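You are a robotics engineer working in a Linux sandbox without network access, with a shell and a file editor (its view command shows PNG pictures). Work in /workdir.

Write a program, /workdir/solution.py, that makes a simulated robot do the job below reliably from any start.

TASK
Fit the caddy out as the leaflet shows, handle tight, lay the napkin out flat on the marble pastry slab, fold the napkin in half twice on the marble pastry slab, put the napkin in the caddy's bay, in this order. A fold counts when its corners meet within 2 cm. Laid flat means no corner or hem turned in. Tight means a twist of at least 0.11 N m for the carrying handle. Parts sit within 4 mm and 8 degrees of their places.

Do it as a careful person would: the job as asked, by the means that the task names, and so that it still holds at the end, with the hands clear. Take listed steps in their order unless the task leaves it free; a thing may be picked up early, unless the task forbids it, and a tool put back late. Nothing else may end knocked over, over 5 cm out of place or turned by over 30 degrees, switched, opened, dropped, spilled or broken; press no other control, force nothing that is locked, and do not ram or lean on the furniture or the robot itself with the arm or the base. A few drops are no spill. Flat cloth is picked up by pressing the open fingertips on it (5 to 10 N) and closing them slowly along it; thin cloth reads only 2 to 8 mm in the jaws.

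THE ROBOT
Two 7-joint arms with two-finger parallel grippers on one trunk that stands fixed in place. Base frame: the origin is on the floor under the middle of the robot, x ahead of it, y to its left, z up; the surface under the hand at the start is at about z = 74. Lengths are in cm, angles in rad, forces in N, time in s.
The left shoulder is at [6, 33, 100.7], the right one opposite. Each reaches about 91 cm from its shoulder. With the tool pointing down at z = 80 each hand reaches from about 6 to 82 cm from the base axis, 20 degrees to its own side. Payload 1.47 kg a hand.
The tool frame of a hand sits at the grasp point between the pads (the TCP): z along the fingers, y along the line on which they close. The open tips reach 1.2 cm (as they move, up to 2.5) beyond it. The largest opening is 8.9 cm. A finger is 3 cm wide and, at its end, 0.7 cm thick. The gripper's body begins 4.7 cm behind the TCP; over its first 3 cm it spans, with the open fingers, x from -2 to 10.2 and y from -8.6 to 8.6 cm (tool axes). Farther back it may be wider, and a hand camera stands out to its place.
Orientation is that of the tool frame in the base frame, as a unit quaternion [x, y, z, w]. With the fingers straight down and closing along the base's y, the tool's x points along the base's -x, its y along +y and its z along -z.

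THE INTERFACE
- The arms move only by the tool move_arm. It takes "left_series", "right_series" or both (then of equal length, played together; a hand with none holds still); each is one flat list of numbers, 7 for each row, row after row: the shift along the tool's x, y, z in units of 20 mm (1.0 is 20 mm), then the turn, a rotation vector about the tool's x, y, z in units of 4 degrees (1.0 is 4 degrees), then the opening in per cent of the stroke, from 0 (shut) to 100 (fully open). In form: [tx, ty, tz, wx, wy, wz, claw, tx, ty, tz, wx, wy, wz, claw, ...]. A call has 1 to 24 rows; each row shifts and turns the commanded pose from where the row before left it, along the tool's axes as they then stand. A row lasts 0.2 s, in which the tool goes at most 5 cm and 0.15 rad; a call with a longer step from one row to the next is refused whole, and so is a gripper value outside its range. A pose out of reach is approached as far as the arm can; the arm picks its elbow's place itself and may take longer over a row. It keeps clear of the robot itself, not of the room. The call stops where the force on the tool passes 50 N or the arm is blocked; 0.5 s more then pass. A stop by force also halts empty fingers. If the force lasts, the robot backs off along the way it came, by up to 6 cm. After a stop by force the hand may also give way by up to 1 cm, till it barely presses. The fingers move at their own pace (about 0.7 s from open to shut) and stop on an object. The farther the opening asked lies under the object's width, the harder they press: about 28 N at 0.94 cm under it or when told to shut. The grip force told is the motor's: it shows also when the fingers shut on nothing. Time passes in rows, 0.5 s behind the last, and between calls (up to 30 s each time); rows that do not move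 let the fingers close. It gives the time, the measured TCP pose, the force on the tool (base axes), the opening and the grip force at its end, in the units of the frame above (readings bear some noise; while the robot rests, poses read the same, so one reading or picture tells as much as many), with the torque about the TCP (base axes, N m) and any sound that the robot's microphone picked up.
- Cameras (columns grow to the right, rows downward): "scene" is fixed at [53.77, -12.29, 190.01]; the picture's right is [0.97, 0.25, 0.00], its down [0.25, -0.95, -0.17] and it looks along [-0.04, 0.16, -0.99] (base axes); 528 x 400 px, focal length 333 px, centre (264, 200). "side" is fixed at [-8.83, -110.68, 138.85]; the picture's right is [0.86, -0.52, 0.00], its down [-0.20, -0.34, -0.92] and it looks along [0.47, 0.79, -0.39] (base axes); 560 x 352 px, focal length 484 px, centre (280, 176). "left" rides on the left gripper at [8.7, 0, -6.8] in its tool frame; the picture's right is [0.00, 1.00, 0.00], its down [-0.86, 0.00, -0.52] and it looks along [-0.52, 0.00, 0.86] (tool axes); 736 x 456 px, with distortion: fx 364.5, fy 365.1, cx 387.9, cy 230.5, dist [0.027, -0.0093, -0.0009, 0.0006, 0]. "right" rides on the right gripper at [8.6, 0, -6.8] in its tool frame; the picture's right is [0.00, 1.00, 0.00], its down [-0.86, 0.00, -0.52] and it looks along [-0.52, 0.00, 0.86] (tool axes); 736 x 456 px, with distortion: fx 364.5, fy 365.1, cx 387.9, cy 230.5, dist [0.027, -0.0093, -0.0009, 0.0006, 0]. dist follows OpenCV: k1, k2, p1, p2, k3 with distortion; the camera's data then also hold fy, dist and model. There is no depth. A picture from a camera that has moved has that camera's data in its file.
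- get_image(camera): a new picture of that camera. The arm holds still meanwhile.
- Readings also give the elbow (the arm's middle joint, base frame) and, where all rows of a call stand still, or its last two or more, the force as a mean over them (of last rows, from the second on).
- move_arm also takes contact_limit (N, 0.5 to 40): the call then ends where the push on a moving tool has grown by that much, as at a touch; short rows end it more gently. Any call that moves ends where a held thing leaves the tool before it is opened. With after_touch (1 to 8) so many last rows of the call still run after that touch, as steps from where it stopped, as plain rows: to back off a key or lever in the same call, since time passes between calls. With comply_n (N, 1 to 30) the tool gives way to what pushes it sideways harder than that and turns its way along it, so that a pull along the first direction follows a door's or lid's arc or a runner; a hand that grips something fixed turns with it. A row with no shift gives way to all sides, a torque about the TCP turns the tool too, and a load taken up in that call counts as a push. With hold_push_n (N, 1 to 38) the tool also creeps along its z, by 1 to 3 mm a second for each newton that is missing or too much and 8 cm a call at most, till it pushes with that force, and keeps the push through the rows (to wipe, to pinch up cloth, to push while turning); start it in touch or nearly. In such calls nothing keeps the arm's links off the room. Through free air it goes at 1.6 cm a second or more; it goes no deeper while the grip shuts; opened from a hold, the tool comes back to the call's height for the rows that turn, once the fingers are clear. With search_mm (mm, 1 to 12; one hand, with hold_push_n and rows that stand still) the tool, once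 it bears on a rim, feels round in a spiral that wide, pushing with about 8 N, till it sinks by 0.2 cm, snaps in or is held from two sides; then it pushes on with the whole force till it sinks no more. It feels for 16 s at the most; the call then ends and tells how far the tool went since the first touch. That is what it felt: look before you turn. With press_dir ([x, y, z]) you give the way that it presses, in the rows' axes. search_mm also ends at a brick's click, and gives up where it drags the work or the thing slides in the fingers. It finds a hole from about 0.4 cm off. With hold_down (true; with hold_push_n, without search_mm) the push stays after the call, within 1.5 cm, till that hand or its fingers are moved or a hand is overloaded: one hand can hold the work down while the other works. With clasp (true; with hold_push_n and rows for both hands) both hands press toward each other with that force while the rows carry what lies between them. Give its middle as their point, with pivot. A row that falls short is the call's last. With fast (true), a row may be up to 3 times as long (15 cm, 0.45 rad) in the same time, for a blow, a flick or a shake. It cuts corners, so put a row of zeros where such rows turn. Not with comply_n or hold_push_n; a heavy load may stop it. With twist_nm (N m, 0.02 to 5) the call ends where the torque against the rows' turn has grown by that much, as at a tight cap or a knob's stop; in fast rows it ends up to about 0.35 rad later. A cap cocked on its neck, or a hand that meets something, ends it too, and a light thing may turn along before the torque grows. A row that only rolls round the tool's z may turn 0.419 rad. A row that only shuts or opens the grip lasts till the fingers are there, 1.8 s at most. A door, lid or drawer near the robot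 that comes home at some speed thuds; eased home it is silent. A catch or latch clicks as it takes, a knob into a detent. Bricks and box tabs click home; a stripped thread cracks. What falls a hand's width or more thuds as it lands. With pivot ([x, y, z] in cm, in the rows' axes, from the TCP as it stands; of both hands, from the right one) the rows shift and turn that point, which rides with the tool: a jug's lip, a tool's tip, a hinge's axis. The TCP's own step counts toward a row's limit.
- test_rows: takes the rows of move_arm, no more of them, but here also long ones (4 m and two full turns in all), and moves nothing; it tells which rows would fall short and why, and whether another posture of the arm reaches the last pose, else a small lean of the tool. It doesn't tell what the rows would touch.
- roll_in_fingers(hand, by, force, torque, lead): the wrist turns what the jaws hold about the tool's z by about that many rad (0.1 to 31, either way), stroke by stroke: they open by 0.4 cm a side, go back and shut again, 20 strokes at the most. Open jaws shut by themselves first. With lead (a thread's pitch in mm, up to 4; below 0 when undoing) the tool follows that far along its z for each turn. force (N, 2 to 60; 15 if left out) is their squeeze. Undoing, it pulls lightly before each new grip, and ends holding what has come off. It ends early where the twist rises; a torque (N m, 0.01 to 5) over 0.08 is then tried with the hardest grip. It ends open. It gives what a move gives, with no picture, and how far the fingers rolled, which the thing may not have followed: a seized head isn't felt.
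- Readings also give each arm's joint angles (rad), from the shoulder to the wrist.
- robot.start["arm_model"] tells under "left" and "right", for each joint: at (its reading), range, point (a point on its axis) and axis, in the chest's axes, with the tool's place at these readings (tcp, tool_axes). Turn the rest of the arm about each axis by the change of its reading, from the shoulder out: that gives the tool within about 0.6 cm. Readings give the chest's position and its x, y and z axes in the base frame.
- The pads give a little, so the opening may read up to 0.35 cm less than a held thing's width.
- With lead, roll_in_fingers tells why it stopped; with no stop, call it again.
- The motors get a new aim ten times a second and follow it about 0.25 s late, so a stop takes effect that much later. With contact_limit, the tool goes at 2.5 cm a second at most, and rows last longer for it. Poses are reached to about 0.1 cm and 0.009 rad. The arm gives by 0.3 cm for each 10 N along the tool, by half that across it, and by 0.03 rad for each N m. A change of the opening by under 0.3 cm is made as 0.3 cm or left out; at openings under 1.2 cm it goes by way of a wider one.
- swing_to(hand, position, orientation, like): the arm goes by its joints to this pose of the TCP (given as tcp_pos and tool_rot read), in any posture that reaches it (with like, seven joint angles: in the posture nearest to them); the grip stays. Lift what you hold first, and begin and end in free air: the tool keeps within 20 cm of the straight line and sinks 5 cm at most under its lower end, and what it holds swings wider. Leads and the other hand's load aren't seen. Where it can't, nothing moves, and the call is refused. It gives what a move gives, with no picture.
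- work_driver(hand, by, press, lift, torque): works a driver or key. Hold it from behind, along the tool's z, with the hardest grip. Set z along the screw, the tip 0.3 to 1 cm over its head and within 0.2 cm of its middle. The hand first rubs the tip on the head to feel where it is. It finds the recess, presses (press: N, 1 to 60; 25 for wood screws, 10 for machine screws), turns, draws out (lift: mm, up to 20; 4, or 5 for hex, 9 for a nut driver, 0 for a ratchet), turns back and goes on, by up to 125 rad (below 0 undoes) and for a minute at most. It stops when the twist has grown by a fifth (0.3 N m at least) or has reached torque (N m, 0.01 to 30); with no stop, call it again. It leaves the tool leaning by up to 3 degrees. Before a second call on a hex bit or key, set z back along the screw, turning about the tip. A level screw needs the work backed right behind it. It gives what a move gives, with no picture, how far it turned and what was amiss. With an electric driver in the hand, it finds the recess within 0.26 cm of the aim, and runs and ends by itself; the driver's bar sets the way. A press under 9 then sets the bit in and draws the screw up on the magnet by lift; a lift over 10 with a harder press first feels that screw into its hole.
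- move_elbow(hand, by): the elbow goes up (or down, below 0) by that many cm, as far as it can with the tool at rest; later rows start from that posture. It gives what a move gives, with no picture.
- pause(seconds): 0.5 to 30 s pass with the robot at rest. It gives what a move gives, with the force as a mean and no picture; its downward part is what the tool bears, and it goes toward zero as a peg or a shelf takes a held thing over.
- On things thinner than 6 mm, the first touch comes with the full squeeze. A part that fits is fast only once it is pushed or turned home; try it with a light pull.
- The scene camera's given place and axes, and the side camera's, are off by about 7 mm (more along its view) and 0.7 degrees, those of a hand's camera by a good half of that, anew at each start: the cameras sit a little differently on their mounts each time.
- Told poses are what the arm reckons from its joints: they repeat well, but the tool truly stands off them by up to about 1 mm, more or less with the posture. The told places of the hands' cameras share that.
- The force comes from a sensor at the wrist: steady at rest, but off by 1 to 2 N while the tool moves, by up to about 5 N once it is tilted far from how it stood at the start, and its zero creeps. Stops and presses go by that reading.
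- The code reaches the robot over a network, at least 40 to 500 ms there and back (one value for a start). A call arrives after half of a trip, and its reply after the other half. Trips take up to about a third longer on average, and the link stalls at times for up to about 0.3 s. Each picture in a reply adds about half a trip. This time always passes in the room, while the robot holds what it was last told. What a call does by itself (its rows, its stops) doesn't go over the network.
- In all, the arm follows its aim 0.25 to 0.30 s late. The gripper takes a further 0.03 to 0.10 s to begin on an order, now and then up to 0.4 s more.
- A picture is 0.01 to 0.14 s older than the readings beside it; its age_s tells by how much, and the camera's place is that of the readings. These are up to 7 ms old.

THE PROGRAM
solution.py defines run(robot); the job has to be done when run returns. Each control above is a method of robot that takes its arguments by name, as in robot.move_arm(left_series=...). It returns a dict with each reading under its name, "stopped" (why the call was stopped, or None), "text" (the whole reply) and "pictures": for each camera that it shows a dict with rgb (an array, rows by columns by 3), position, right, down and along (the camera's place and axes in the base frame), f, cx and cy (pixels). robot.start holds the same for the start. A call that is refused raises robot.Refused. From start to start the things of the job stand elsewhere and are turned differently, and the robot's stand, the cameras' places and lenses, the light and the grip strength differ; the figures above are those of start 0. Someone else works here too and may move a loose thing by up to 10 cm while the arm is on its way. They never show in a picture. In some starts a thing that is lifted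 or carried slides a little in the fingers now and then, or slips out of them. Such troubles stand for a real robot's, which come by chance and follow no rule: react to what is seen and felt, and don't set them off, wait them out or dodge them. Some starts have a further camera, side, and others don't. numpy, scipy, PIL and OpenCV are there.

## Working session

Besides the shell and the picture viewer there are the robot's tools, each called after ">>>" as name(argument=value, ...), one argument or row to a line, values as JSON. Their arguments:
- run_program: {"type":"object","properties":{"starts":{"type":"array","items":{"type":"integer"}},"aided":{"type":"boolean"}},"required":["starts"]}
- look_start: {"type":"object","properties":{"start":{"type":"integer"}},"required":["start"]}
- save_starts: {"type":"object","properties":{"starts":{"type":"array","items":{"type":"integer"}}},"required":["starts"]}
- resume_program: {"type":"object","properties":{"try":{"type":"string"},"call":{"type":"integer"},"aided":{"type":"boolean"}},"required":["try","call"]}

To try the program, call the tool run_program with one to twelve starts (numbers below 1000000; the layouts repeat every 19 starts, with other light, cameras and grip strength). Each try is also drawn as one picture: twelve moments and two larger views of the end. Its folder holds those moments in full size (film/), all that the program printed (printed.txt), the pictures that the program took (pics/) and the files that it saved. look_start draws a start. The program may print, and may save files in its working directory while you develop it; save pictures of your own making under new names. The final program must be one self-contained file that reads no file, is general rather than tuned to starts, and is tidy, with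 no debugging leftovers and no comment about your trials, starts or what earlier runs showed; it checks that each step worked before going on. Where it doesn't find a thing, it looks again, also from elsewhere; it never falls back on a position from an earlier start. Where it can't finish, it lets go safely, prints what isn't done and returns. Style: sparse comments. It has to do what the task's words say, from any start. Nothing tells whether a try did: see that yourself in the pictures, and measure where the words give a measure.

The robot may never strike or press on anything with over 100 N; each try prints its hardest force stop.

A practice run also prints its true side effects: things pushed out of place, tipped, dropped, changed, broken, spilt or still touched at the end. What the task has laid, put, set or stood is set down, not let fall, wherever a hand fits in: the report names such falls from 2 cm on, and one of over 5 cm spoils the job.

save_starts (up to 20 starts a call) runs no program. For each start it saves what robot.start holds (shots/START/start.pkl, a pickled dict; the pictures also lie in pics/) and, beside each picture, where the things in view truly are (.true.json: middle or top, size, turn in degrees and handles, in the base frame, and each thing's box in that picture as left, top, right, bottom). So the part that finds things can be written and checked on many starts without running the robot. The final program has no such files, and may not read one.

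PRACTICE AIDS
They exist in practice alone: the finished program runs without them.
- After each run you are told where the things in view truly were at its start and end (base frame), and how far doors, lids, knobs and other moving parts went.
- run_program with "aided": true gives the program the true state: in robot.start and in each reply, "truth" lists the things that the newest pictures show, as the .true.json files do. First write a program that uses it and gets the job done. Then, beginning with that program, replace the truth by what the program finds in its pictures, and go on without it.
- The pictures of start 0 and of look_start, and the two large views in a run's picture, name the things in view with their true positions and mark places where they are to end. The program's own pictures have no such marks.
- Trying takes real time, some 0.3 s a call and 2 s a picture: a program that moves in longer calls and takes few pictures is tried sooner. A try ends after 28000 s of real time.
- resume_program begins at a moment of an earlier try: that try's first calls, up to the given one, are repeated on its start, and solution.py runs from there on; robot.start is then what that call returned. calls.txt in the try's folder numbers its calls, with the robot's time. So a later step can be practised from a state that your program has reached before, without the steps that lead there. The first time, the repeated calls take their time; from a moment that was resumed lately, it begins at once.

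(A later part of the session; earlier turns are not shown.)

```bash
cd /workdir && cat src/parts_see.py
```

```text
# ---------------------------------------------------------------- seeing the caddy and its parts

CADDY, CADDY_TOP = (26.0, 28.4), 2.8
BAY, BAY_CENTRE, BAY_DEPTH = (24.4, 21.0), (0, -2.85), 1.2
HOLE_ROW = 11.3
HOLES = {"handle": (-0.56, 0.38), "salt shaker": (-10.08, 1.76), "pepper shaker": (-5.32, 1.76),
         "toothpick holder": (3.85, 1.48), "mustard pot": (9.35, 2.29)}


def caddy_edges(eye, holes):
    """The rims of these holes and the caddy's outline, as seen from a place in its own frame."""
    corners = at(Rect((0, 0), 0, CADDY).corners(), 0)
    sides = [(a, b) for a, b in zip(corners, np.roll(corners, -1, 0))]
    points, ways = lines(*[(a - drop, b - drop) for a, b in sides
                           for drop in [1.8 * UP * (across(b - a) @ (eye - a)[:2] < 0)]], pitch=1.5)
    for x, radius in (HOLES[name] for name in holes):
        angles = np.linspace(0, 2 * np.pi, int(12 + 12 * radius), False)
        out = at(np.stack([np.cos(angles), np.sin(angles)], 1), 0)
        points, ways = np.concatenate([points, (x, HOLE_ROW, 0) + radius * out]), np.concatenate([ways, np.cross(UP, out)])
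    return points, ways


def fit_caddy(views, guesses, table, holes, leeway=1.0):
    fits = [fit_outline(views, guess, table + CADDY_TOP, lambda eye: caddy_edges(eye, holes),
                        (leeway, 0.04 * leeway, 0.04), (12, 7, 4, 2.5)) for guess in guesses]
    return max(fits, key=lambda fit: fit[2])[::2]


def find_caddy(views, table, holes, known=None):
    """The caddy's outline; its holes tell which way round it stands."""
    grid = Grid((52, 10), (42, 62), 0.5, table + CADDY_TOP - 0.4)
    votes = sum(view.sample((2 * view.paints["walnut"] - 1) * view.clear, grid.points) for view in views)
    rect, score = fit_rectangle(grid, votes / np.maximum(sum(view.sample(view.clear, grid.points) for view in views), 1),
                                CADDY, 1.5)
    angles = rect.angle + np.pi / 2 * np.arange(4)
    if known:
        angles = angles[abs(wrap(angles - known.angle)) < 0.9]
    caddy, share = fit_caddy(views, [Rect(rect.centre, angle, CADDY) for angle in angles], table, holes)
    find_caddy.info = score, share
    return caddy if score > 0.4 and share > 0.5 else None


def sideways(axis, toward):
    """Two directions square to an axis, the first as near to `toward` as can be."""
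    second = unit(np.cross(axis, toward + (1e-4, 2e-4, 0)))
    return np.cross(second, axis), second


class Place:
    """Where a part is: the middle of its foot and the direction of its axis."""

    def __init__(self, foot, axis=UP, edges=0.0, colours=0.0):
        self.foot, self.axis = np.array(foot, float), unit(axis)
        self.edges, self.score, self.shown = edges, (edges + colours) / 2, edges + colours / 2 > 0.55
        self.tilt = math.acos(min(self.axis[2], 1.0))

    def along(self, height):
        return self.foot + height * self.axis


class Shape:
    """A turned part: its profile as (height, radius, paint up to the next point), and the rims that show."""

    def __init__(self, profile, rims, key, crisp=99.0):
        self.profile = np.array([point[:2] for point in profile], float)
        self.height, self.radius = self.profile.max(0)
        self.rims, self.key, self.crisp = rims, key, crisp
        self.spots = {}
        for (z0, r0, paint), (z1, r1, _) in zip(profile, profile[1:]):
            if paint:
                inner, outer = self.spots.setdefault(paint, ([], []))
                length, upright = math.hypot(z1 - z0, r1 - r0), z1 - z0 > abs(r1 - r0)
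                angles = np.linspace(-1.2, 1.2, 5) if upright else np.linspace(-np.pi, np.pi, 8, endpoint=False)
                for t in (0.15, 0.5, 0.85) if length > 1 else (0.5,):
                    z, r = z0 + t * (z1 - z0), r0 + t * (r1 - r0)
                    inner += [(z, r, a, (r0 - r1) * r, (z1 - z0) * r) for a in angles]
                    rim = max(r0, r1) if upright else self.radius_at(z0 - 0.05)
                    outer += [(z, rim + 0.5, a) for a in ((-1.57, 1.57) if upright else (-1.57, -2.4, 3.14, 2.4, 1.57))]

    def radius_at(self, z):
        return np.interp(z, *self.profile.T, left=0, right=0)

    def hulls(self, place, grow=0.15):
        ring = np.array([ray(angle) for angle in np.arange(0, 6.3, 0.4)]) @ np.array(sideways(place.axis, UP))
        return [np.concatenate([place.along(z) + (r + grow) * ring for z, r in pair])
                for pair in zip(self.profile, self.profile[1:])]

    def likeness(self, views, feet, axes):
        """How well the pictures' colours fit the part in each of these places, up to 1."""
        sums = {paint: np.zeros((4, len(feet))) for paint in self.spots}
        for view in views:
            sight = unit(view.origin - feet - axes * self.height / 2)
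            frame = np.stack([axes, *sideways(axes, sight)], 1)
            facing = (frame[:, :2] * sight[:, None]).sum(-1)
            for paint, groups in self.spots.items():
                for row, spots in zip((0, 2), groups):
                    z, r, angle, *normal = np.array(spots).T
                    pixels = view.project(feet[:, None] + np.stack([z, r * np.cos(angle), r * np.sin(angle)], 1) @ frame)
                    weight = pixel_values(view.clear, pixels)
                    if normal:
                        weight = weight * np.maximum(facing @ [normal[0], normal[1] * np.cos(angle)], 0) ** 2
                    sums[paint][row] += (weight * pixel_values(view.paints[paint], pixels)).sum(1)
                    sums[paint][row + 1] += weight.sum(1)
        marks = [(inside + 0.1) / (seen + 0.4) - 0.7 * (paint != "cream") * (outside + 1.5) / (around + 2)
                 for paint, (inside, seen, outside, around) in sums.items()]
        return (np.mean(marks, 0) + np.min(marks, 0)) / 2

    def refine(self, views, place, spread, reaches=(12, 8, 5, 3), sunk=-1.0):
        """The place fitted to the part's edges; spread is the leeway (level, upward, tilt), sunk the hidden length."""
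        middle, tilts = place.along(self.height / 2), np.array(sideways(place.axis, UP))

        def moved(shift):
            axis = unit(place.axis + shift[3:] @ tilts)
            return middle + shift[:3] - axis * self.height / 2, axis

        def curves(view, shift):
            foot, axis = moved(shift)
            frame = np.array([axis, *sideways(axis, view.origin - foot)])
            eye = frame @ (view.origin - foot)
            rings = {(z, r) for z, r in self.profile if z <= self.crisp} | set(self.rims)
            spots = [(z, r, a, 0, (z, r) in self.rims) for z, r in sorted(rings)
                     for a in np.linspace(-np.pi, np.pi, int(16 * r), False)]
            for (z0, r0), (z1, r1) in zip(self.profile, self.profile[1:]):
                if r0 == r1 and eye[1] > 0.3 * abs(eye[0]):
                    spots += [(z, r0, side * math.acos(min(r0 / eye[1], 1)), 1, 0)
                              for z in np.arange(z0 + 0.25, z1 - 0.2, 0.5) for side in (-1, 1)]
            z, r, angle, straight, inner = np.array(spots).T
            local = np.stack([z, r * np.cos(angle), r * np.sin(angle)], 1)
            rays = local[:, None] + unit(eye - local)[:, None] * np.outer((1, -1), np.geomspace(0.1, 11, 30)).reshape(-1, 1)
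            free = np.hypot(rays[..., 1], rays[..., 2]) > self.radius_at(rays[..., 0]) - 0.015
            shown = free[:, :30].all(1) & (free[:, 30:].all(1) | (inner > 0)) & (z > sunk)
            ways = np.stack([straight, (straight - 1) * np.sin(angle), (1 - straight) * np.cos(angle)], 1)

            def points(shift):
                foot, axis = moved(shift)
                return foot + local[shown] @ np.array([axis, *sideways(axis, frame[1])])

            return points, ways[shown] @ frame

        level, upward, tilt = spread
        shift, share = fit_edges(views, curves, (level, level, upward, tilt, tilt), reaches)
        foot, axis = moved(shift)
        return Place(foot, axis, share, self.likeness(views, foot[None], axis[None])[0])

    def settle(self, views, place, spread, ways, sunk=-1.0):
        """The best of the fits that begin at a place and a step to each side of it."""
        steps = lattice(*[(0, -1, 1)] * len(ways))
        fits = [self.refine(views, Place(place.foot + step @ ways, place.axis), spread, (8, 5, 3), sunk) for step in steps]
        return max(fits, key=lambda fit: fit.edges - 0.05 * norm(fit.foot - place.foot))

    def nearby(self, views, place):
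        for span in (0.6, 0.1):
            steps = at(lattice(*[np.linspace(-span, span, 13)] * 2), 0)
            feet = place.foot + steps
            marks = self.likeness(views, feet, np.tile(place.axis, (len(feet), 1)))
            place = Place(feet[np.argmax(marks - 0.01 * np.linalg.norm(steps, axis=1))], place.axis)
        return place

    def search(self, views, grid, allowed, floors, tilts):
        """The part's likeliest place within a map, standing or at any of these tilts."""
        height, paint = self.key
        keys = [cv2.blur(view.paints[paint] * view.clear, (9, 9)) for view in views]
        found = []
        for tilt, floor in itertools.product(tilts, floors):
            rise = height * math.cos(tilt) + self.radius * math.sin(tilt) * (1 if tilt > 1 else 0.3)
            points = grid.points + (floor + rise - grid.z) * UP
            mark = (sum(view.sample(key, points) for view, key in zip(views, keys))
                    / (sum(view.sample(view.clear, points) for view in views) + 0.3)) * allowed
            mark -= 0.8 * cv2.blur(mark, (int(7 / grid.step),) * 2)
            mark += 0.3 * (mark - ndimage.maximum_filter(mark, 9))
            points = points.reshape(-1, 3)[np.argsort(-mark.ravel())[:80 if tilt else 400]]
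            angles = np.linspace(0, 2 * np.pi, 1 + int(20 * math.sin(tilt)), False)
            axes = np.tile([at(math.sin(tilt) * ray(angle), math.cos(tilt)) for angle in angles], (len(points), 1))
            feet = np.repeat(points, len(angles), 0) - height * axes
            marks = self.likeness(views, feet, axes)
            for _ in range(2):
                best = np.argmax(marks)
                marks[np.linalg.norm(feet - feet[best], axis=1) < 2.5] = -1
                place = self.nearby(views, Place(feet[best], axes[best]))
                found.append(self.refine(views, place, (1.0, 0.5, 0.2 if tilt else 0.002), (7, 5, 3.5, 2.5)))
        return max(found, key=lambda place: place.score - 0.03 * (place.tilt > 0.02))


def shaker(paint):
    return Shape([(0.06, 1.685, paint), (5.2, 1.685, None), (5.33, 1.49, None), (6.24, 1.49, "silver"), (6.6, 0, None)],
                 [(5.33, 1.49), (6.24, 1.49)], (6.2, "silver"))


SHAPES = {
    "handle": Shape([(0, 0.3, None), (0.8, 0.3, None), (0.801, 0.8, None), (1.15, 0.8, None), (1.151, 0.48, None),
                     (7.7, 0.48, None), (8.1, 1.285, "walnut"), (10.13, 1.285, "walnut"), (10.6, 0.9, "walnut"),
                     (10.601, 0, None)], [], (9.4, "walnut")),
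    "salt shaker": shaker("cream"),
    "pepper shaker": shaker("black"),
    "toothpick holder": Shape([(0.05, 1.37, "green"), (4.53, 1.37, None), (4.531, 1.0, None), (6.0, 0.95, "dark"),
                               (6.2, 0, None)], [(4.53, 1.14)], (5.2, "dark"), 4.53),
    "mustard pot": Shape([(0.03, 2.19, "yellow"), (4.18, 2.19, "yellow"), (4.19, 1.87, "dark"), (4.2, 0, None)],
                         [(4.19, 1.87)], (3.8, "dark"), 4.18),
    "lid": Shape([(0, 1.8, None), (0.62, 1.8, None), (0.621, 2.2, None), (0.8, 2.2, "yellow"), (1.15, 0.7, None),
                  (2.45, 0.7, None), (2.69, 0.52, None), (2.7, 0, None)], [(2.45, 0.7)], (1.0, "yellow"))}
```

```bash
cd /workdir && cat src/parts_do.py; cat src/dbg.py; cat src/exp5.py
```

```text
# ---------------------------------------------------------------- fitting the caddy out

# For each part: how far above its foot the fingertips end, and its width there.
GRASPS = {"handle": (8.0, 2.6), "salt shaker": (3.0, 3.4), "pepper shaker": (3.0, 3.4),
          "toothpick holder": (2.7, 2.8), "mustard pot": (1.9, 4.4), "lid": (1.3, 1.4)}
DEPTHS = dict.fromkeys(HOLES, 1.2) | {"handle": 0.8, "lid": 0.63}
# How far above its seat a part may stand and still be in its hole.
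ENTERED = dict.fromkeys(HOLES, 0.7) | {"handle": 0.62, "lid": 0.35}
# Heights over the table of the table, the board, the bay's floor, the caddy's top, and of the handle in its block.
LEVELS, BLOCK = np.array([0.0, 1.0, CADDY_TOP - BAY_DEPTH, CADDY_TOP]), 1.8
LEVEL = np.eye(3)[:2]
HOVER = 3.2
TWIST, PITCH_MM = 0.16, 1.0


def percent(width):
    return min(100 * width / STROKE, 100)


class Fitter:
    """Puts the parts into the caddy with one hand, in the leaflet's order."""

    def __init__(self, rig, room, slab, views):
        self.rig, self.room, self.slab, self.hand = rig, room, slab, "left"
        self.top, self.caddy = rig.table + CADDY_TOP, None
        self.places, self.hints, self.seated = {}, {}, set()
        self.load, self.tight = None, False
        self.find_caddy([view for view in views if view.hand])

    def free_holes(self):
        return [name for name in HOLES if name not in self.seated]

    def seat(self, name):
        if name == "lid":
            return Place(self.seat("mustard pot").along(SHAPES["mustard pot"].height - DEPTHS[name]))
        return Place(at(self.caddy.world((HOLES[name][0], HOLE_ROW)), self.top - DEPTHS[name]))

    def in_seat(self, name, place):
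        offset = place.foot - self.seat(name).foot
        return norm(offset[:2]) < 0.4 and abs(offset[2]) < (0.7 if name == "handle" else 0.3) and place.tilt < 0.1

    def note_caddy(self, caddy):
        self.caddy = caddy
        width, length = CADDY
        for name, centre, size in (("row", (0, HOLE_ROW), (width, 5.8)), ("end", (0, 0.4 - length / 2), (width, 0.8)),
                                   ("side", (width / 2 - 0.4, 0), (0.8, length)),
                                   ("other side", (0.4 - width / 2, 0), (0.8, length))):
            self.room.add("caddy " + name, Rect(caddy.world(centre), caddy.angle, size), self.top)
        for name in self.seated:
            self.note(name, self.seat(name))

    def shift_caddy(self, shift):
        self.note_caddy(Rect(self.caddy.centre + shift[:2], self.caddy.angle, CADDY))

    def note(self, name, place):
        shape, self.places[name] = SHAPES[name], place
        middle, lean = place.along(shape.height / 2), math.sin(place.tilt)
        self.room.add(name, Rect(middle, bearing(place.axis), (shape.height * lean, 0)),
                      max(place.along(shape.height)[2], place.foot[2]) + shape.radius * lean, shape.radius)

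    def note_found(self, name, place):
        """Notes a loose part; an upright one stands on a surface of known height."""
        levels = self.rig.table + (np.array([BLOCK]) if name == "handle" else LEVELS)
        level = levels[np.argmin(abs(levels - place.foot[2]))]
        if place.tilt < 0.1 and abs(level - place.foot[2]) < 0.4 and not self.in_seat(name, place):
            place = Place(at(place.along(SHAPES[name].height / 2), level))
            if name == "handle":
                self.room.add("block", Rect(place.foot, 0), level + 0.8, 3.2)
        self.note(name, place)

    def forget(self, name):
        if name in self.places:
            self.hints[name] = self.places.pop(name).along(SHAPES[name].height / 2)
        self.room.boxes.pop(name, None)
        self.seated.discard(name)

    def masked(self, view, before=None, but=()):
        """A picture without the known parts, or without those that stand before a place."""
        far = np.inf if before is None else norm(before - view.origin)
        return view.without([hull for name, place in self.places.items() for hull in SHAPES[name].hulls(place)
                             if name not in but and norm(place.along(SHAPES[name].height) - view.origin) < far])

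    def find_caddy(self, views=()):
        first = self.caddy.centre if self.caddy else self.slab.centre + (0, 40)
        for spot in [None] * bool(views) + [first + shift for shift in ((0, 0), (10, -12), (-5, 15))]:
            if spot is not None:
                views = [self.room.view(self.hand, spot, 46, offset) for offset in ((-6, 0), (6, -12))]
            caddy = find_caddy(views, self.rig.table, self.free_holes(), self.caddy)
            log(self.rig, 'caddy', find_caddy.info, caddy and (caddy.centre, np.degrees(caddy.angle)), TRUTH.get('table caddy'))
            if caddy:
                return self.note_caddy(caddy)
        raise Failed("the caddy was not found")

    def follow_caddy(self, view, holes):
        """Fits the caddy anew to a close picture; tells whether it is there."""
        views, old = [self.masked(view)], self.caddy
        for steps, least in (((0,), 0.62), ((0, -0.7, 0.7, -1.4, 1.4), 0.5)):
            guesses = [Rect(old.centre + shift, old.angle, CADDY) for shift in lattice(steps, steps)]
            caddy, share = fit_caddy(views, guesses, self.rig.table, holes, 0.35)
            log(self.rig, ' caddy', caddy.centre - old.centre, np.degrees(caddy.angle - old.angle), share)
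            if share > least + 0.15 * (norm(caddy.centre - old.centre) > 0.5):
                self.note_caddy(caddy)
                return True
        return False

    def open_ground(self, spot, half, step):
        grid = Grid(spot, half, step, self.rig.table)
        return grid, self.room.distance(grid.points, [name for name in self.room.boxes if "leaflet" not in name]) > 0.5

    def sweep(self, spot):
        """Looks at a wide area from three sides; notes the parts that clearly stand there, and hints of the others."""
        views = [self.room.view(self.hand, spot + (ahead, 0), 46, offset)
                 for ahead, offset in ((4, (-8, -22)), (7, (5, 0)), (0, (-2, 20)))]
        ground, floors = self.open_ground(spot, 36, 0.5), self.rig.table + np.array([0, 1, 1.7])
        for name in [name for name in SHAPES if name not in self.places]:
            place = SHAPES[name].search(views, *ground, floors, (0,))
            log(self.rig, 'found', NPIC[0], name, place.foot, place.edges, place.score, 'ERR', err(name, place))
            if place.edges > 0.64 and place.score > 0.64:
                self.note_found(name, place)
                continue
            place = SHAPES[name].search(views, *ground, floors, (0, 0.5, np.pi / 2))
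            log(self.rig, ' hint', place.foot, place.axis, place.edges, place.score, 'ERR', err(name, place))
            if place.score > 0.3:
                self.hints[name] = place.along(SHAPES[name].height / 2)

    def close_views(self, spot):
        out = self.rig.outward(self.hand, spot)
        return [self.room.view(self.hand, spot, 30, 12 * ray(out + side)) for side in (-1.9, 0, 1.9)]

    def study(self, name):
        """Looks closely at where a part was last seen, for the part in any position."""
        spot = self.hints.pop(name)
        floors = np.append(self.rig.table + LEVELS, self.seat(name).foot[2])
        place = SHAPES[name].search(self.close_views(spot), *self.open_ground(spot, 14, 0.25), floors, (0, 0.5, np.pi / 2))
        log(self.rig, 'studied', NPIC[0], name, place.foot, place.axis, place.edges, place.score, 'ERR', err(name, place))
        if place.shown and place.score > 0.42:
            self.note_found(name, place)

    def locate(self, name):
        away = unit(self.caddy.centre - self.slab.centre)
        for shift in (None, 20 * away, (0, 0), 38 * away, 20 * away + (16, 0), 20 * away - (16, 0), -30 * away):
            if name not in self.places and shift is not None:
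                self.sweep(self.caddy.centre + shift)
            for other in [other for other in SHAPES if other in self.hints]:
                self.study(other)
            if name in self.places:
                return self.places[name]
        raise Failed(f"the {name} was not found")

    def best_pose(self, name, feet, turns, held, front, floor, cost=0.0):
        """Of the poses that put a held part's foot at these places, turned so, the one with most room."""
        rig, hand = self.rig, self.hand
        axes = turns @ held[1].T
        positions = feet - axes @ held[0]
        margin = np.minimum(self.room.margins(hand, positions, axes, front, [name], floor),
                            self.room.margins(hand, positions + 6 * UP, axes, front, [name]))
        wrist = np.array([wrap(split(r)[1] - rig.outward(hand, p)) for p, r in zip(positions, axes)])
        margin = np.minimum(margin, 10 * (WRIST_RANGE - abs(wrist)))
        merit = np.minimum(margin, 0.3) * 8 + np.minimum(margin, 1.5) - cost - 0.03 * abs(wrist - rig.wrist(hand))
        best = np.argmax(merit)
        return merit[best], margin[best], (positions[best], axes[best])

    def setting(self, name, held, foot, floor):
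        """The best pose to set a held part upright at a place, if possible with that place in sight."""
        turns = turn(np.outer(np.radians(np.arange(0, 360, 7.5)), UP))
        eyes = turns @ held[1].T @ (CAMERA - held[0]) + (HOVER + 1) * UP
        sight = self.room.distance(foot + np.linspace(0.3, 0.7, 8)[:, None] * eyes[:, None], [name]).min(1)
        return self.best_pose(name, foot, turns, held, finger_shape(GRASPS[name][1] + 0.9), floor, 0.6 * ramp(sight, 1, 0))

    def grasp(self, name, place):
        """The best pose to take a part at, and how wide to open for it."""
        height, width = GRASPS[name]
        lowest = min(place.foot[2], place.along(SHAPES[name].height)[2]) - SHAPES[name].radius * math.sin(place.tilt)
        spins = bearing(place.axis) + np.radians(np.arange(0, 360, 10))
        turns, options = turn(swing(UP, place.axis)) @ turn(np.outer(spins, UP)), []
        for cock in (0, 0.2, -0.2, 0.35, -0.35, 0.55, 0.7, -0.55, -0.7):
            frame = tool(0, cock).T
            held = tip_length(width) * UP - frame @ (height * UP), frame
            fits = self.setting(name, held, self.seat(name).foot, self.top)[1] > 0.3
            cost = abs(cock) * (2 + 6 * (name == "handle")) + 0.8 * (not fits)
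            for gap in (1.8, 1.0):
                options.append((*self.best_pose(name, place.foot, turns, held, finger_shape(width + gap), lowest,
                                                cost + 0.5 * (gap < 1.5)), width + gap))
        _, margin, pose, opening = max(options, key=lambda option: option[0])
        log(self.rig, ' grasp', margin, pose[0], split(pose[1]), opening)
        if margin < -0.3:
            raise Failed(f"there is no room to take the {name}")
        return pose, opening

    def take(self, name):
        """Grips a part where a last look shows it; gives its place."""
        rig, hand, shape = self.rig, self.hand, SHAPES[name]
        before = self.places[name]
        (position, axes), opening = self.grasp(name, before)
        back = UP * (shape.height - GRASPS[name][0] + 3.0 if before.tilt < 1 else 6.0)
        self.room.reach(hand, (position + back, axes), percent(opening))
        view = self.masked(rig.look(hand), before.along(shape.height / 2), [name])
        place = shape.settle([view], before, (0.3, 0.15, 0.03) if before.tilt > 1e-4 else (0.3, 0.04, 0.002),
                             0.35 * LEVEL, 0.75 if name == "handle" else -1.0)
        log(rig, 'close', NPIC[0], name, place.foot - before.foot, place.axis, place.edges, place.score, 'ERR', err(name, place))
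        if not place.shown or norm(place.foot - before.foot) > 0.9:
            raise Halted(f"the {name} is not where it was")
        self.note(name, place)
        change = turn(swing(before.axis, place.axis))
        position, axes = place.foot + change @ (position - before.foot), change @ axes
        rig.go(hand, (position + back - 1.5 * UP, axes))
        if rig.go(hand, (position, axes), step=0.6, contact_limit=4) and rig.pose(hand)[0][2] > position[2] + 0.6:
            raise Halted("the fingers met something")
        rig.go(hand, (None, None, 0))
        log(rig, ' shut', rig.width(hand), rig.force(hand), rig.pose(hand)[0] - position)
        self.check_hold(name)
        return place

    def holds(self, name):
        return abs(self.rig.width(self.hand) - GRASPS[name][1] + 0.05) < 0.4

    def check_hold(self, name):
        if not self.holds(name):
            raise Halted(f"the {name} is not in the fingers")

    def held(self, place):
        """A part's foot and axes as seen from the tool."""
        position, axes = self.rig.pose(self.hand)
        return axes.T @ (place.foot - position), axes.T @ turn(swing(UP, place.axis))

    def placed(self, held):
        position, axes = self.rig.pose(self.hand)
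        return Place(position + axes @ held[0], axes @ held[1][:, 2])

    def carry(self, name, held, pose):
        shape = SHAPES[name]
        load = [(*(held[0] + z * held[1][:, 2]), shape.radius) for z in np.arange(0, shape.height, 1.5)]
        self.room.travel(self.hand, pose, np.concatenate([finger_shape(GRASPS[name][1]), load]), self.top, [name], wanted=0.9)
        self.check_hold(name)

    def inspect(self, name, held):
        """Looks at the held part and at where it goes; gives how it is held."""
        rig, shape = self.rig, SHAPES[name]
        view, expected = rig.look(self.hand), self.placed(held)
        clear = self.masked(view, expected.along(shape.height / 2), [name])
        place = shape.settle([clear], expected, (0.25, 0.05, 0.004), 0.25 * view.pose[1].T[:1])
        leans = [unit(expected.axis + lean * view.pose[1][:, 0]) for lean in (0, -0.25, 0.25)]
        grip = view.pose[0] + 1.5 * view.pose[1][:, 2]
        slid = max((shape.settle([clear], Place(grip + turn(swing(expected.axis, axis)) @ (expected.foot - grip), axis),
                                 (0.3, 0.4, 0.1), 0.5 * view.pose[1].T[::2]) for axis in leans), key=lambda fit: fit.edges)
        log(rig, 'held', NPIC[0], name, view.pose[1].T @ (place.foot - expected.foot), place.edges, place.score, 'ERR', err(name, place),
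            'SLID', view.pose[1].T @ (slid.foot - expected.foot), norm(slid.axis - expected.axis), slid.edges, rig.width(self.hand))
        if slid.edges > place.edges + 0.05 and (abs(slid.foot[2] - expected.foot[2]) > 0.3 or norm(slid.axis - expected.axis) > 0.07):
            place = slid
        if not place.shown:
            raise Halted(f"the {name} lies askew in the fingers")
        self.note(name, place)
        if name == "lid":
            seat = self.seat("mustard pot")
            pot = SHAPES["mustard pot"].settle([self.masked(view, but=["mustard pot"])], seat, (0.3, 0.04, 0.002),
                                               0.3 * LEVEL, DEPTHS["mustard pot"])
            log(rig, ' pot', pot.foot - seat.foot, pot.edges, 'ERR', err('mustard pot', pot))
            if pot.edges > 0.5:
                self.shift_caddy(pot.foot - seat.foot)
                return self.held(place)
        elif self.follow_caddy(view, self.free_holes()):
            return self.held(place)
        raise Halted("the caddy is not where it was")

    def lower(self, name, held, foot, entered):
        """Lowers the held part upright until it bears; tells whether it came down to within `entered` of `foot`."""
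        rig, hand = self.rig, self.hand
        axes = turn(swing(self.placed(held).axis, UP)) @ rig.pose(hand)[1]
        position = foot - axes @ held[0]
        rig.move([{hand: (position + (DEPTHS[name] + 0.7) * UP, axes), "step": 1.5}, {hand: (), "rows": 1}])
        rig.go(hand, (position - 0.8 * UP, axes), step=0.2, contact_limit=3)
        log(rig, ' lowered', self.placed(held).foot - foot, rig.force(hand))
        for least, rows, options in ((min(entered, 0.3), 7, {}), (entered, 3, {"search_mm": 3})):
            if self.placed(held).foot[2] - foot[2] > least:
                rig.play({hand: [[0] * 7] * rows}, hold_push_n=6, press_dir=list(axes.T @ -UP), **options)
                log(rig, ' pressed', options, self.placed(held).foot - foot, rig.force(hand))
        self.check_hold(name)
        return self.placed(held).foot[2] - foot[2] < entered

    def release(self, name):
        rig, hand = self.rig, self.hand
        self.load = None
        rig.move([{hand: (None, None, percent(max(rig.width(hand), GRASPS[name][1]) + 0.9)), "rows": 3}])
        rig.go(hand, (rig.pose(hand)[0] + (SHAPES[name].height - GRASPS[name][0] + 3.0) * UP,), step=2.5)

    def tighten(self):
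        """Screws the handle in, if the fingers are in line with it."""
        rig, rolled, self.load = self.rig, 0.0, None
        for _ in range(3 * (norm(split(rig.pose(self.hand)[1])[0]) < 0.08)):
            stopped = rig.call("roll_in_fingers", hand=self.hand, by=25, force=20, torque=TWIST, lead=PITCH_MM)
            log(rig, 'roll', rig.pose(self.hand)[0], rig.width(self.hand), stopped, rig.state.get("fingers rolled"))
            rolled += abs(float(rig.state["fingers rolled"]))
            again, self.tight = self.tight, "torque asked for" in (stopped or "")
            if self.tight and (again or rolled > 12):
                return

    def put(self, name, held):
        """Takes the held part to its seat and lets go of it."""
        rig, hand = self.rig, self.hand
        _, margin, pose = self.setting(name, held, self.seat(name).foot, self.top)
        log(rig, ' setting', margin, pose[0], split(pose[1]))
        if margin < 0.1:
            foot = at(self.caddy.world(BAY_CENTRE), self.top - BAY_DEPTH)
            pose = self.setting(name, held, foot, foot[2])[2]
            self.carry(name, held, (pose[0] + HOVER * UP, pose[1]))
            self.lower(name, held, foot, 9.0)
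            self.note(name, self.placed(held))
            self.load = None
            raise Halted(f"the {name} needs another grip")
        for _ in range(3):
            self.carry(name, held, (pose[0] + (DEPTHS[name] + HOVER) * UP, pose[1]))
            held = self.inspect(name, held)
            if self.lower(name, held, self.seat(name).foot, ENTERED[name]):
                self.note(name, self.placed(held))
                return self.shift_caddy(self.placed(held).foot - self.seat(name).foot)
            rig.go(hand, (rig.pose(hand)[0] + HOVER * UP,), step=1.5)
        raise Halted(f"the {name} does not go in")

    def confirm(self, name):
        """Checks with the hand just above it that a part sits in its place."""
        view = self.rig.look(self.hand)
        self.note(name, self.seat(name))
        there = name == "lid" or self.follow_caddy(view, [hole for hole in self.free_holes() if hole != name])
        seat = self.seat(name)
        place = SHAPES[name].settle([self.masked(view, seat.along(SHAPES[name].height / 2), [name, "mustard pot"])],
                                    seat, (0.25, 0.25, 0.02), 0.25 * LEVEL, DEPTHS[name] + 0.02)
        log(self.rig, 'seated', NPIC[0], name, place.foot - seat.foot, place.tilt, place.edges, place.score, 'ERR', err(name, place), 'GOAL', err(name, seat))
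        if not (there and place.shown and self.in_seat(name, place)):
            raise Halted(f"the {name} does not sit in its place")

    def recover(self, name):
        """Sets a part that is still held back where it came from, and gets the hand clear."""
        rig, hand = self.rig, self.hand
        if self.load and self.holds(name):
            held, (position, axes), place = self.load
            self.carry(name, held, (position + 2.0 * UP, axes))
            rig.go(hand, (position - 0.5 * UP,), step=0.2, contact_limit=3)
            self.note(name, place)
        elif self.load:
            self.note(name, self.placed(self.load[0]))
        self.release(name)
        self.forget(name)
        self.find_caddy()

    def fit(self, name):
        rig, hand = self.rig, self.hand
        entered = self.in_seat(name, self.locate(name))
        if entered and (self.tight or name != "handle"):
            return
        place = self.take(name)
        if not entered:
            self.load = self.held(place), rig.pose(hand), place
            self.put(name, self.load[0])
        if name == "handle":
            self.tighten()
        self.release(name)
        self.confirm(name)
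        if name == "handle" and not self.tight:
            raise Halted("the handle is not tight")

    def fit_out(self):
        for name in SHAPES:
            for tries in itertools.count():
                if name in self.seated:
                    break
                if tries == 7:
                    raise Failed(f"the {name} could not be put in its place")
                try:
                    self.fit(name)
                    self.seated.add(name)
                    self.note(name, self.seat(name))
                except Halted as halt:
                    log(self.rig, 'HALT', halt)
                    self.recover(name)
import pickle, time, traceback
T0 = time.time(); LOG = open('log.txt', 'w')
def fmt(x):
    if isinstance(x, (np.ndarray, float, np.floating)): return np.round(x, 2).tolist()
    if isinstance(x, (tuple, list)): return [fmt(y) for y in x]
    if isinstance(x, dict): return {k: fmt(y) for k, y in x.items() if k not in ('box', 'size', 'name')}
    return x
def log(rig, *a):
    print('[%.0f/%.0f]' % (rig.state['time_s'], time.time() - T0), *[fmt(x) for x in a], file=LOG, flush=True)
TRUTH = {}
NPIC = [0]
def err(name, place):
    o = TRUTH.get({'handle': 'carrying handle', 'lid': 'mustard pot lid'}.get(name, name))
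    return o and (place.along(SHAPES[name].height / 2) - o['centre'], o['tilt'])
def picture(self, camera):
    reply = self.robot.get_image(camera=camera)
    picture = reply["pictures"][camera]
    for o in reply.get('truth') or []: TRUTH[o['name']] = o
    args = (camera, self.pose(camera), self.width(camera)) if camera in HANDS else ()
    NPIC[0] += 1
    pic = dict(picture); pic['rgb'] = cv2.imencode('.png', np.asarray(pic['rgb']))[1]
    pickle.dump(dict(picture=pic, args=args, mount=self.mount.get(camera), white=self.white.get(camera), table=self.table, truth=reply.get('truth'), time=self.state['time_s']), open('view_%03d_%s.pkl' % (NPIC[0], camera), 'wb'))
    return picture
Rig.picture = picture
_call = Rig.call
def call(self, name, **kw):
    try: return _call(self, name, **kw)
    finally:
        for line in self.state['text'].split('\n'):
            if 'out of reach' in line or 'sound' in line or 'clear of' in line or ('stop' in line and 'as was asked' not in line and 'so far' not in line): log(self, '  !', line[:200])
Rig.call = call
def run(robot):
    rig = Rig(robot); room = Room(rig)
    try:
        slab, views = survey(rig, room)
        fitter = Fitter(rig, room, slab, views)
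        fitter.fit_out()
        room.view('left', fitter.caddy.centre, 35, (0, 0))
    except Exception:
        log(rig, traceback.format_exc())
```

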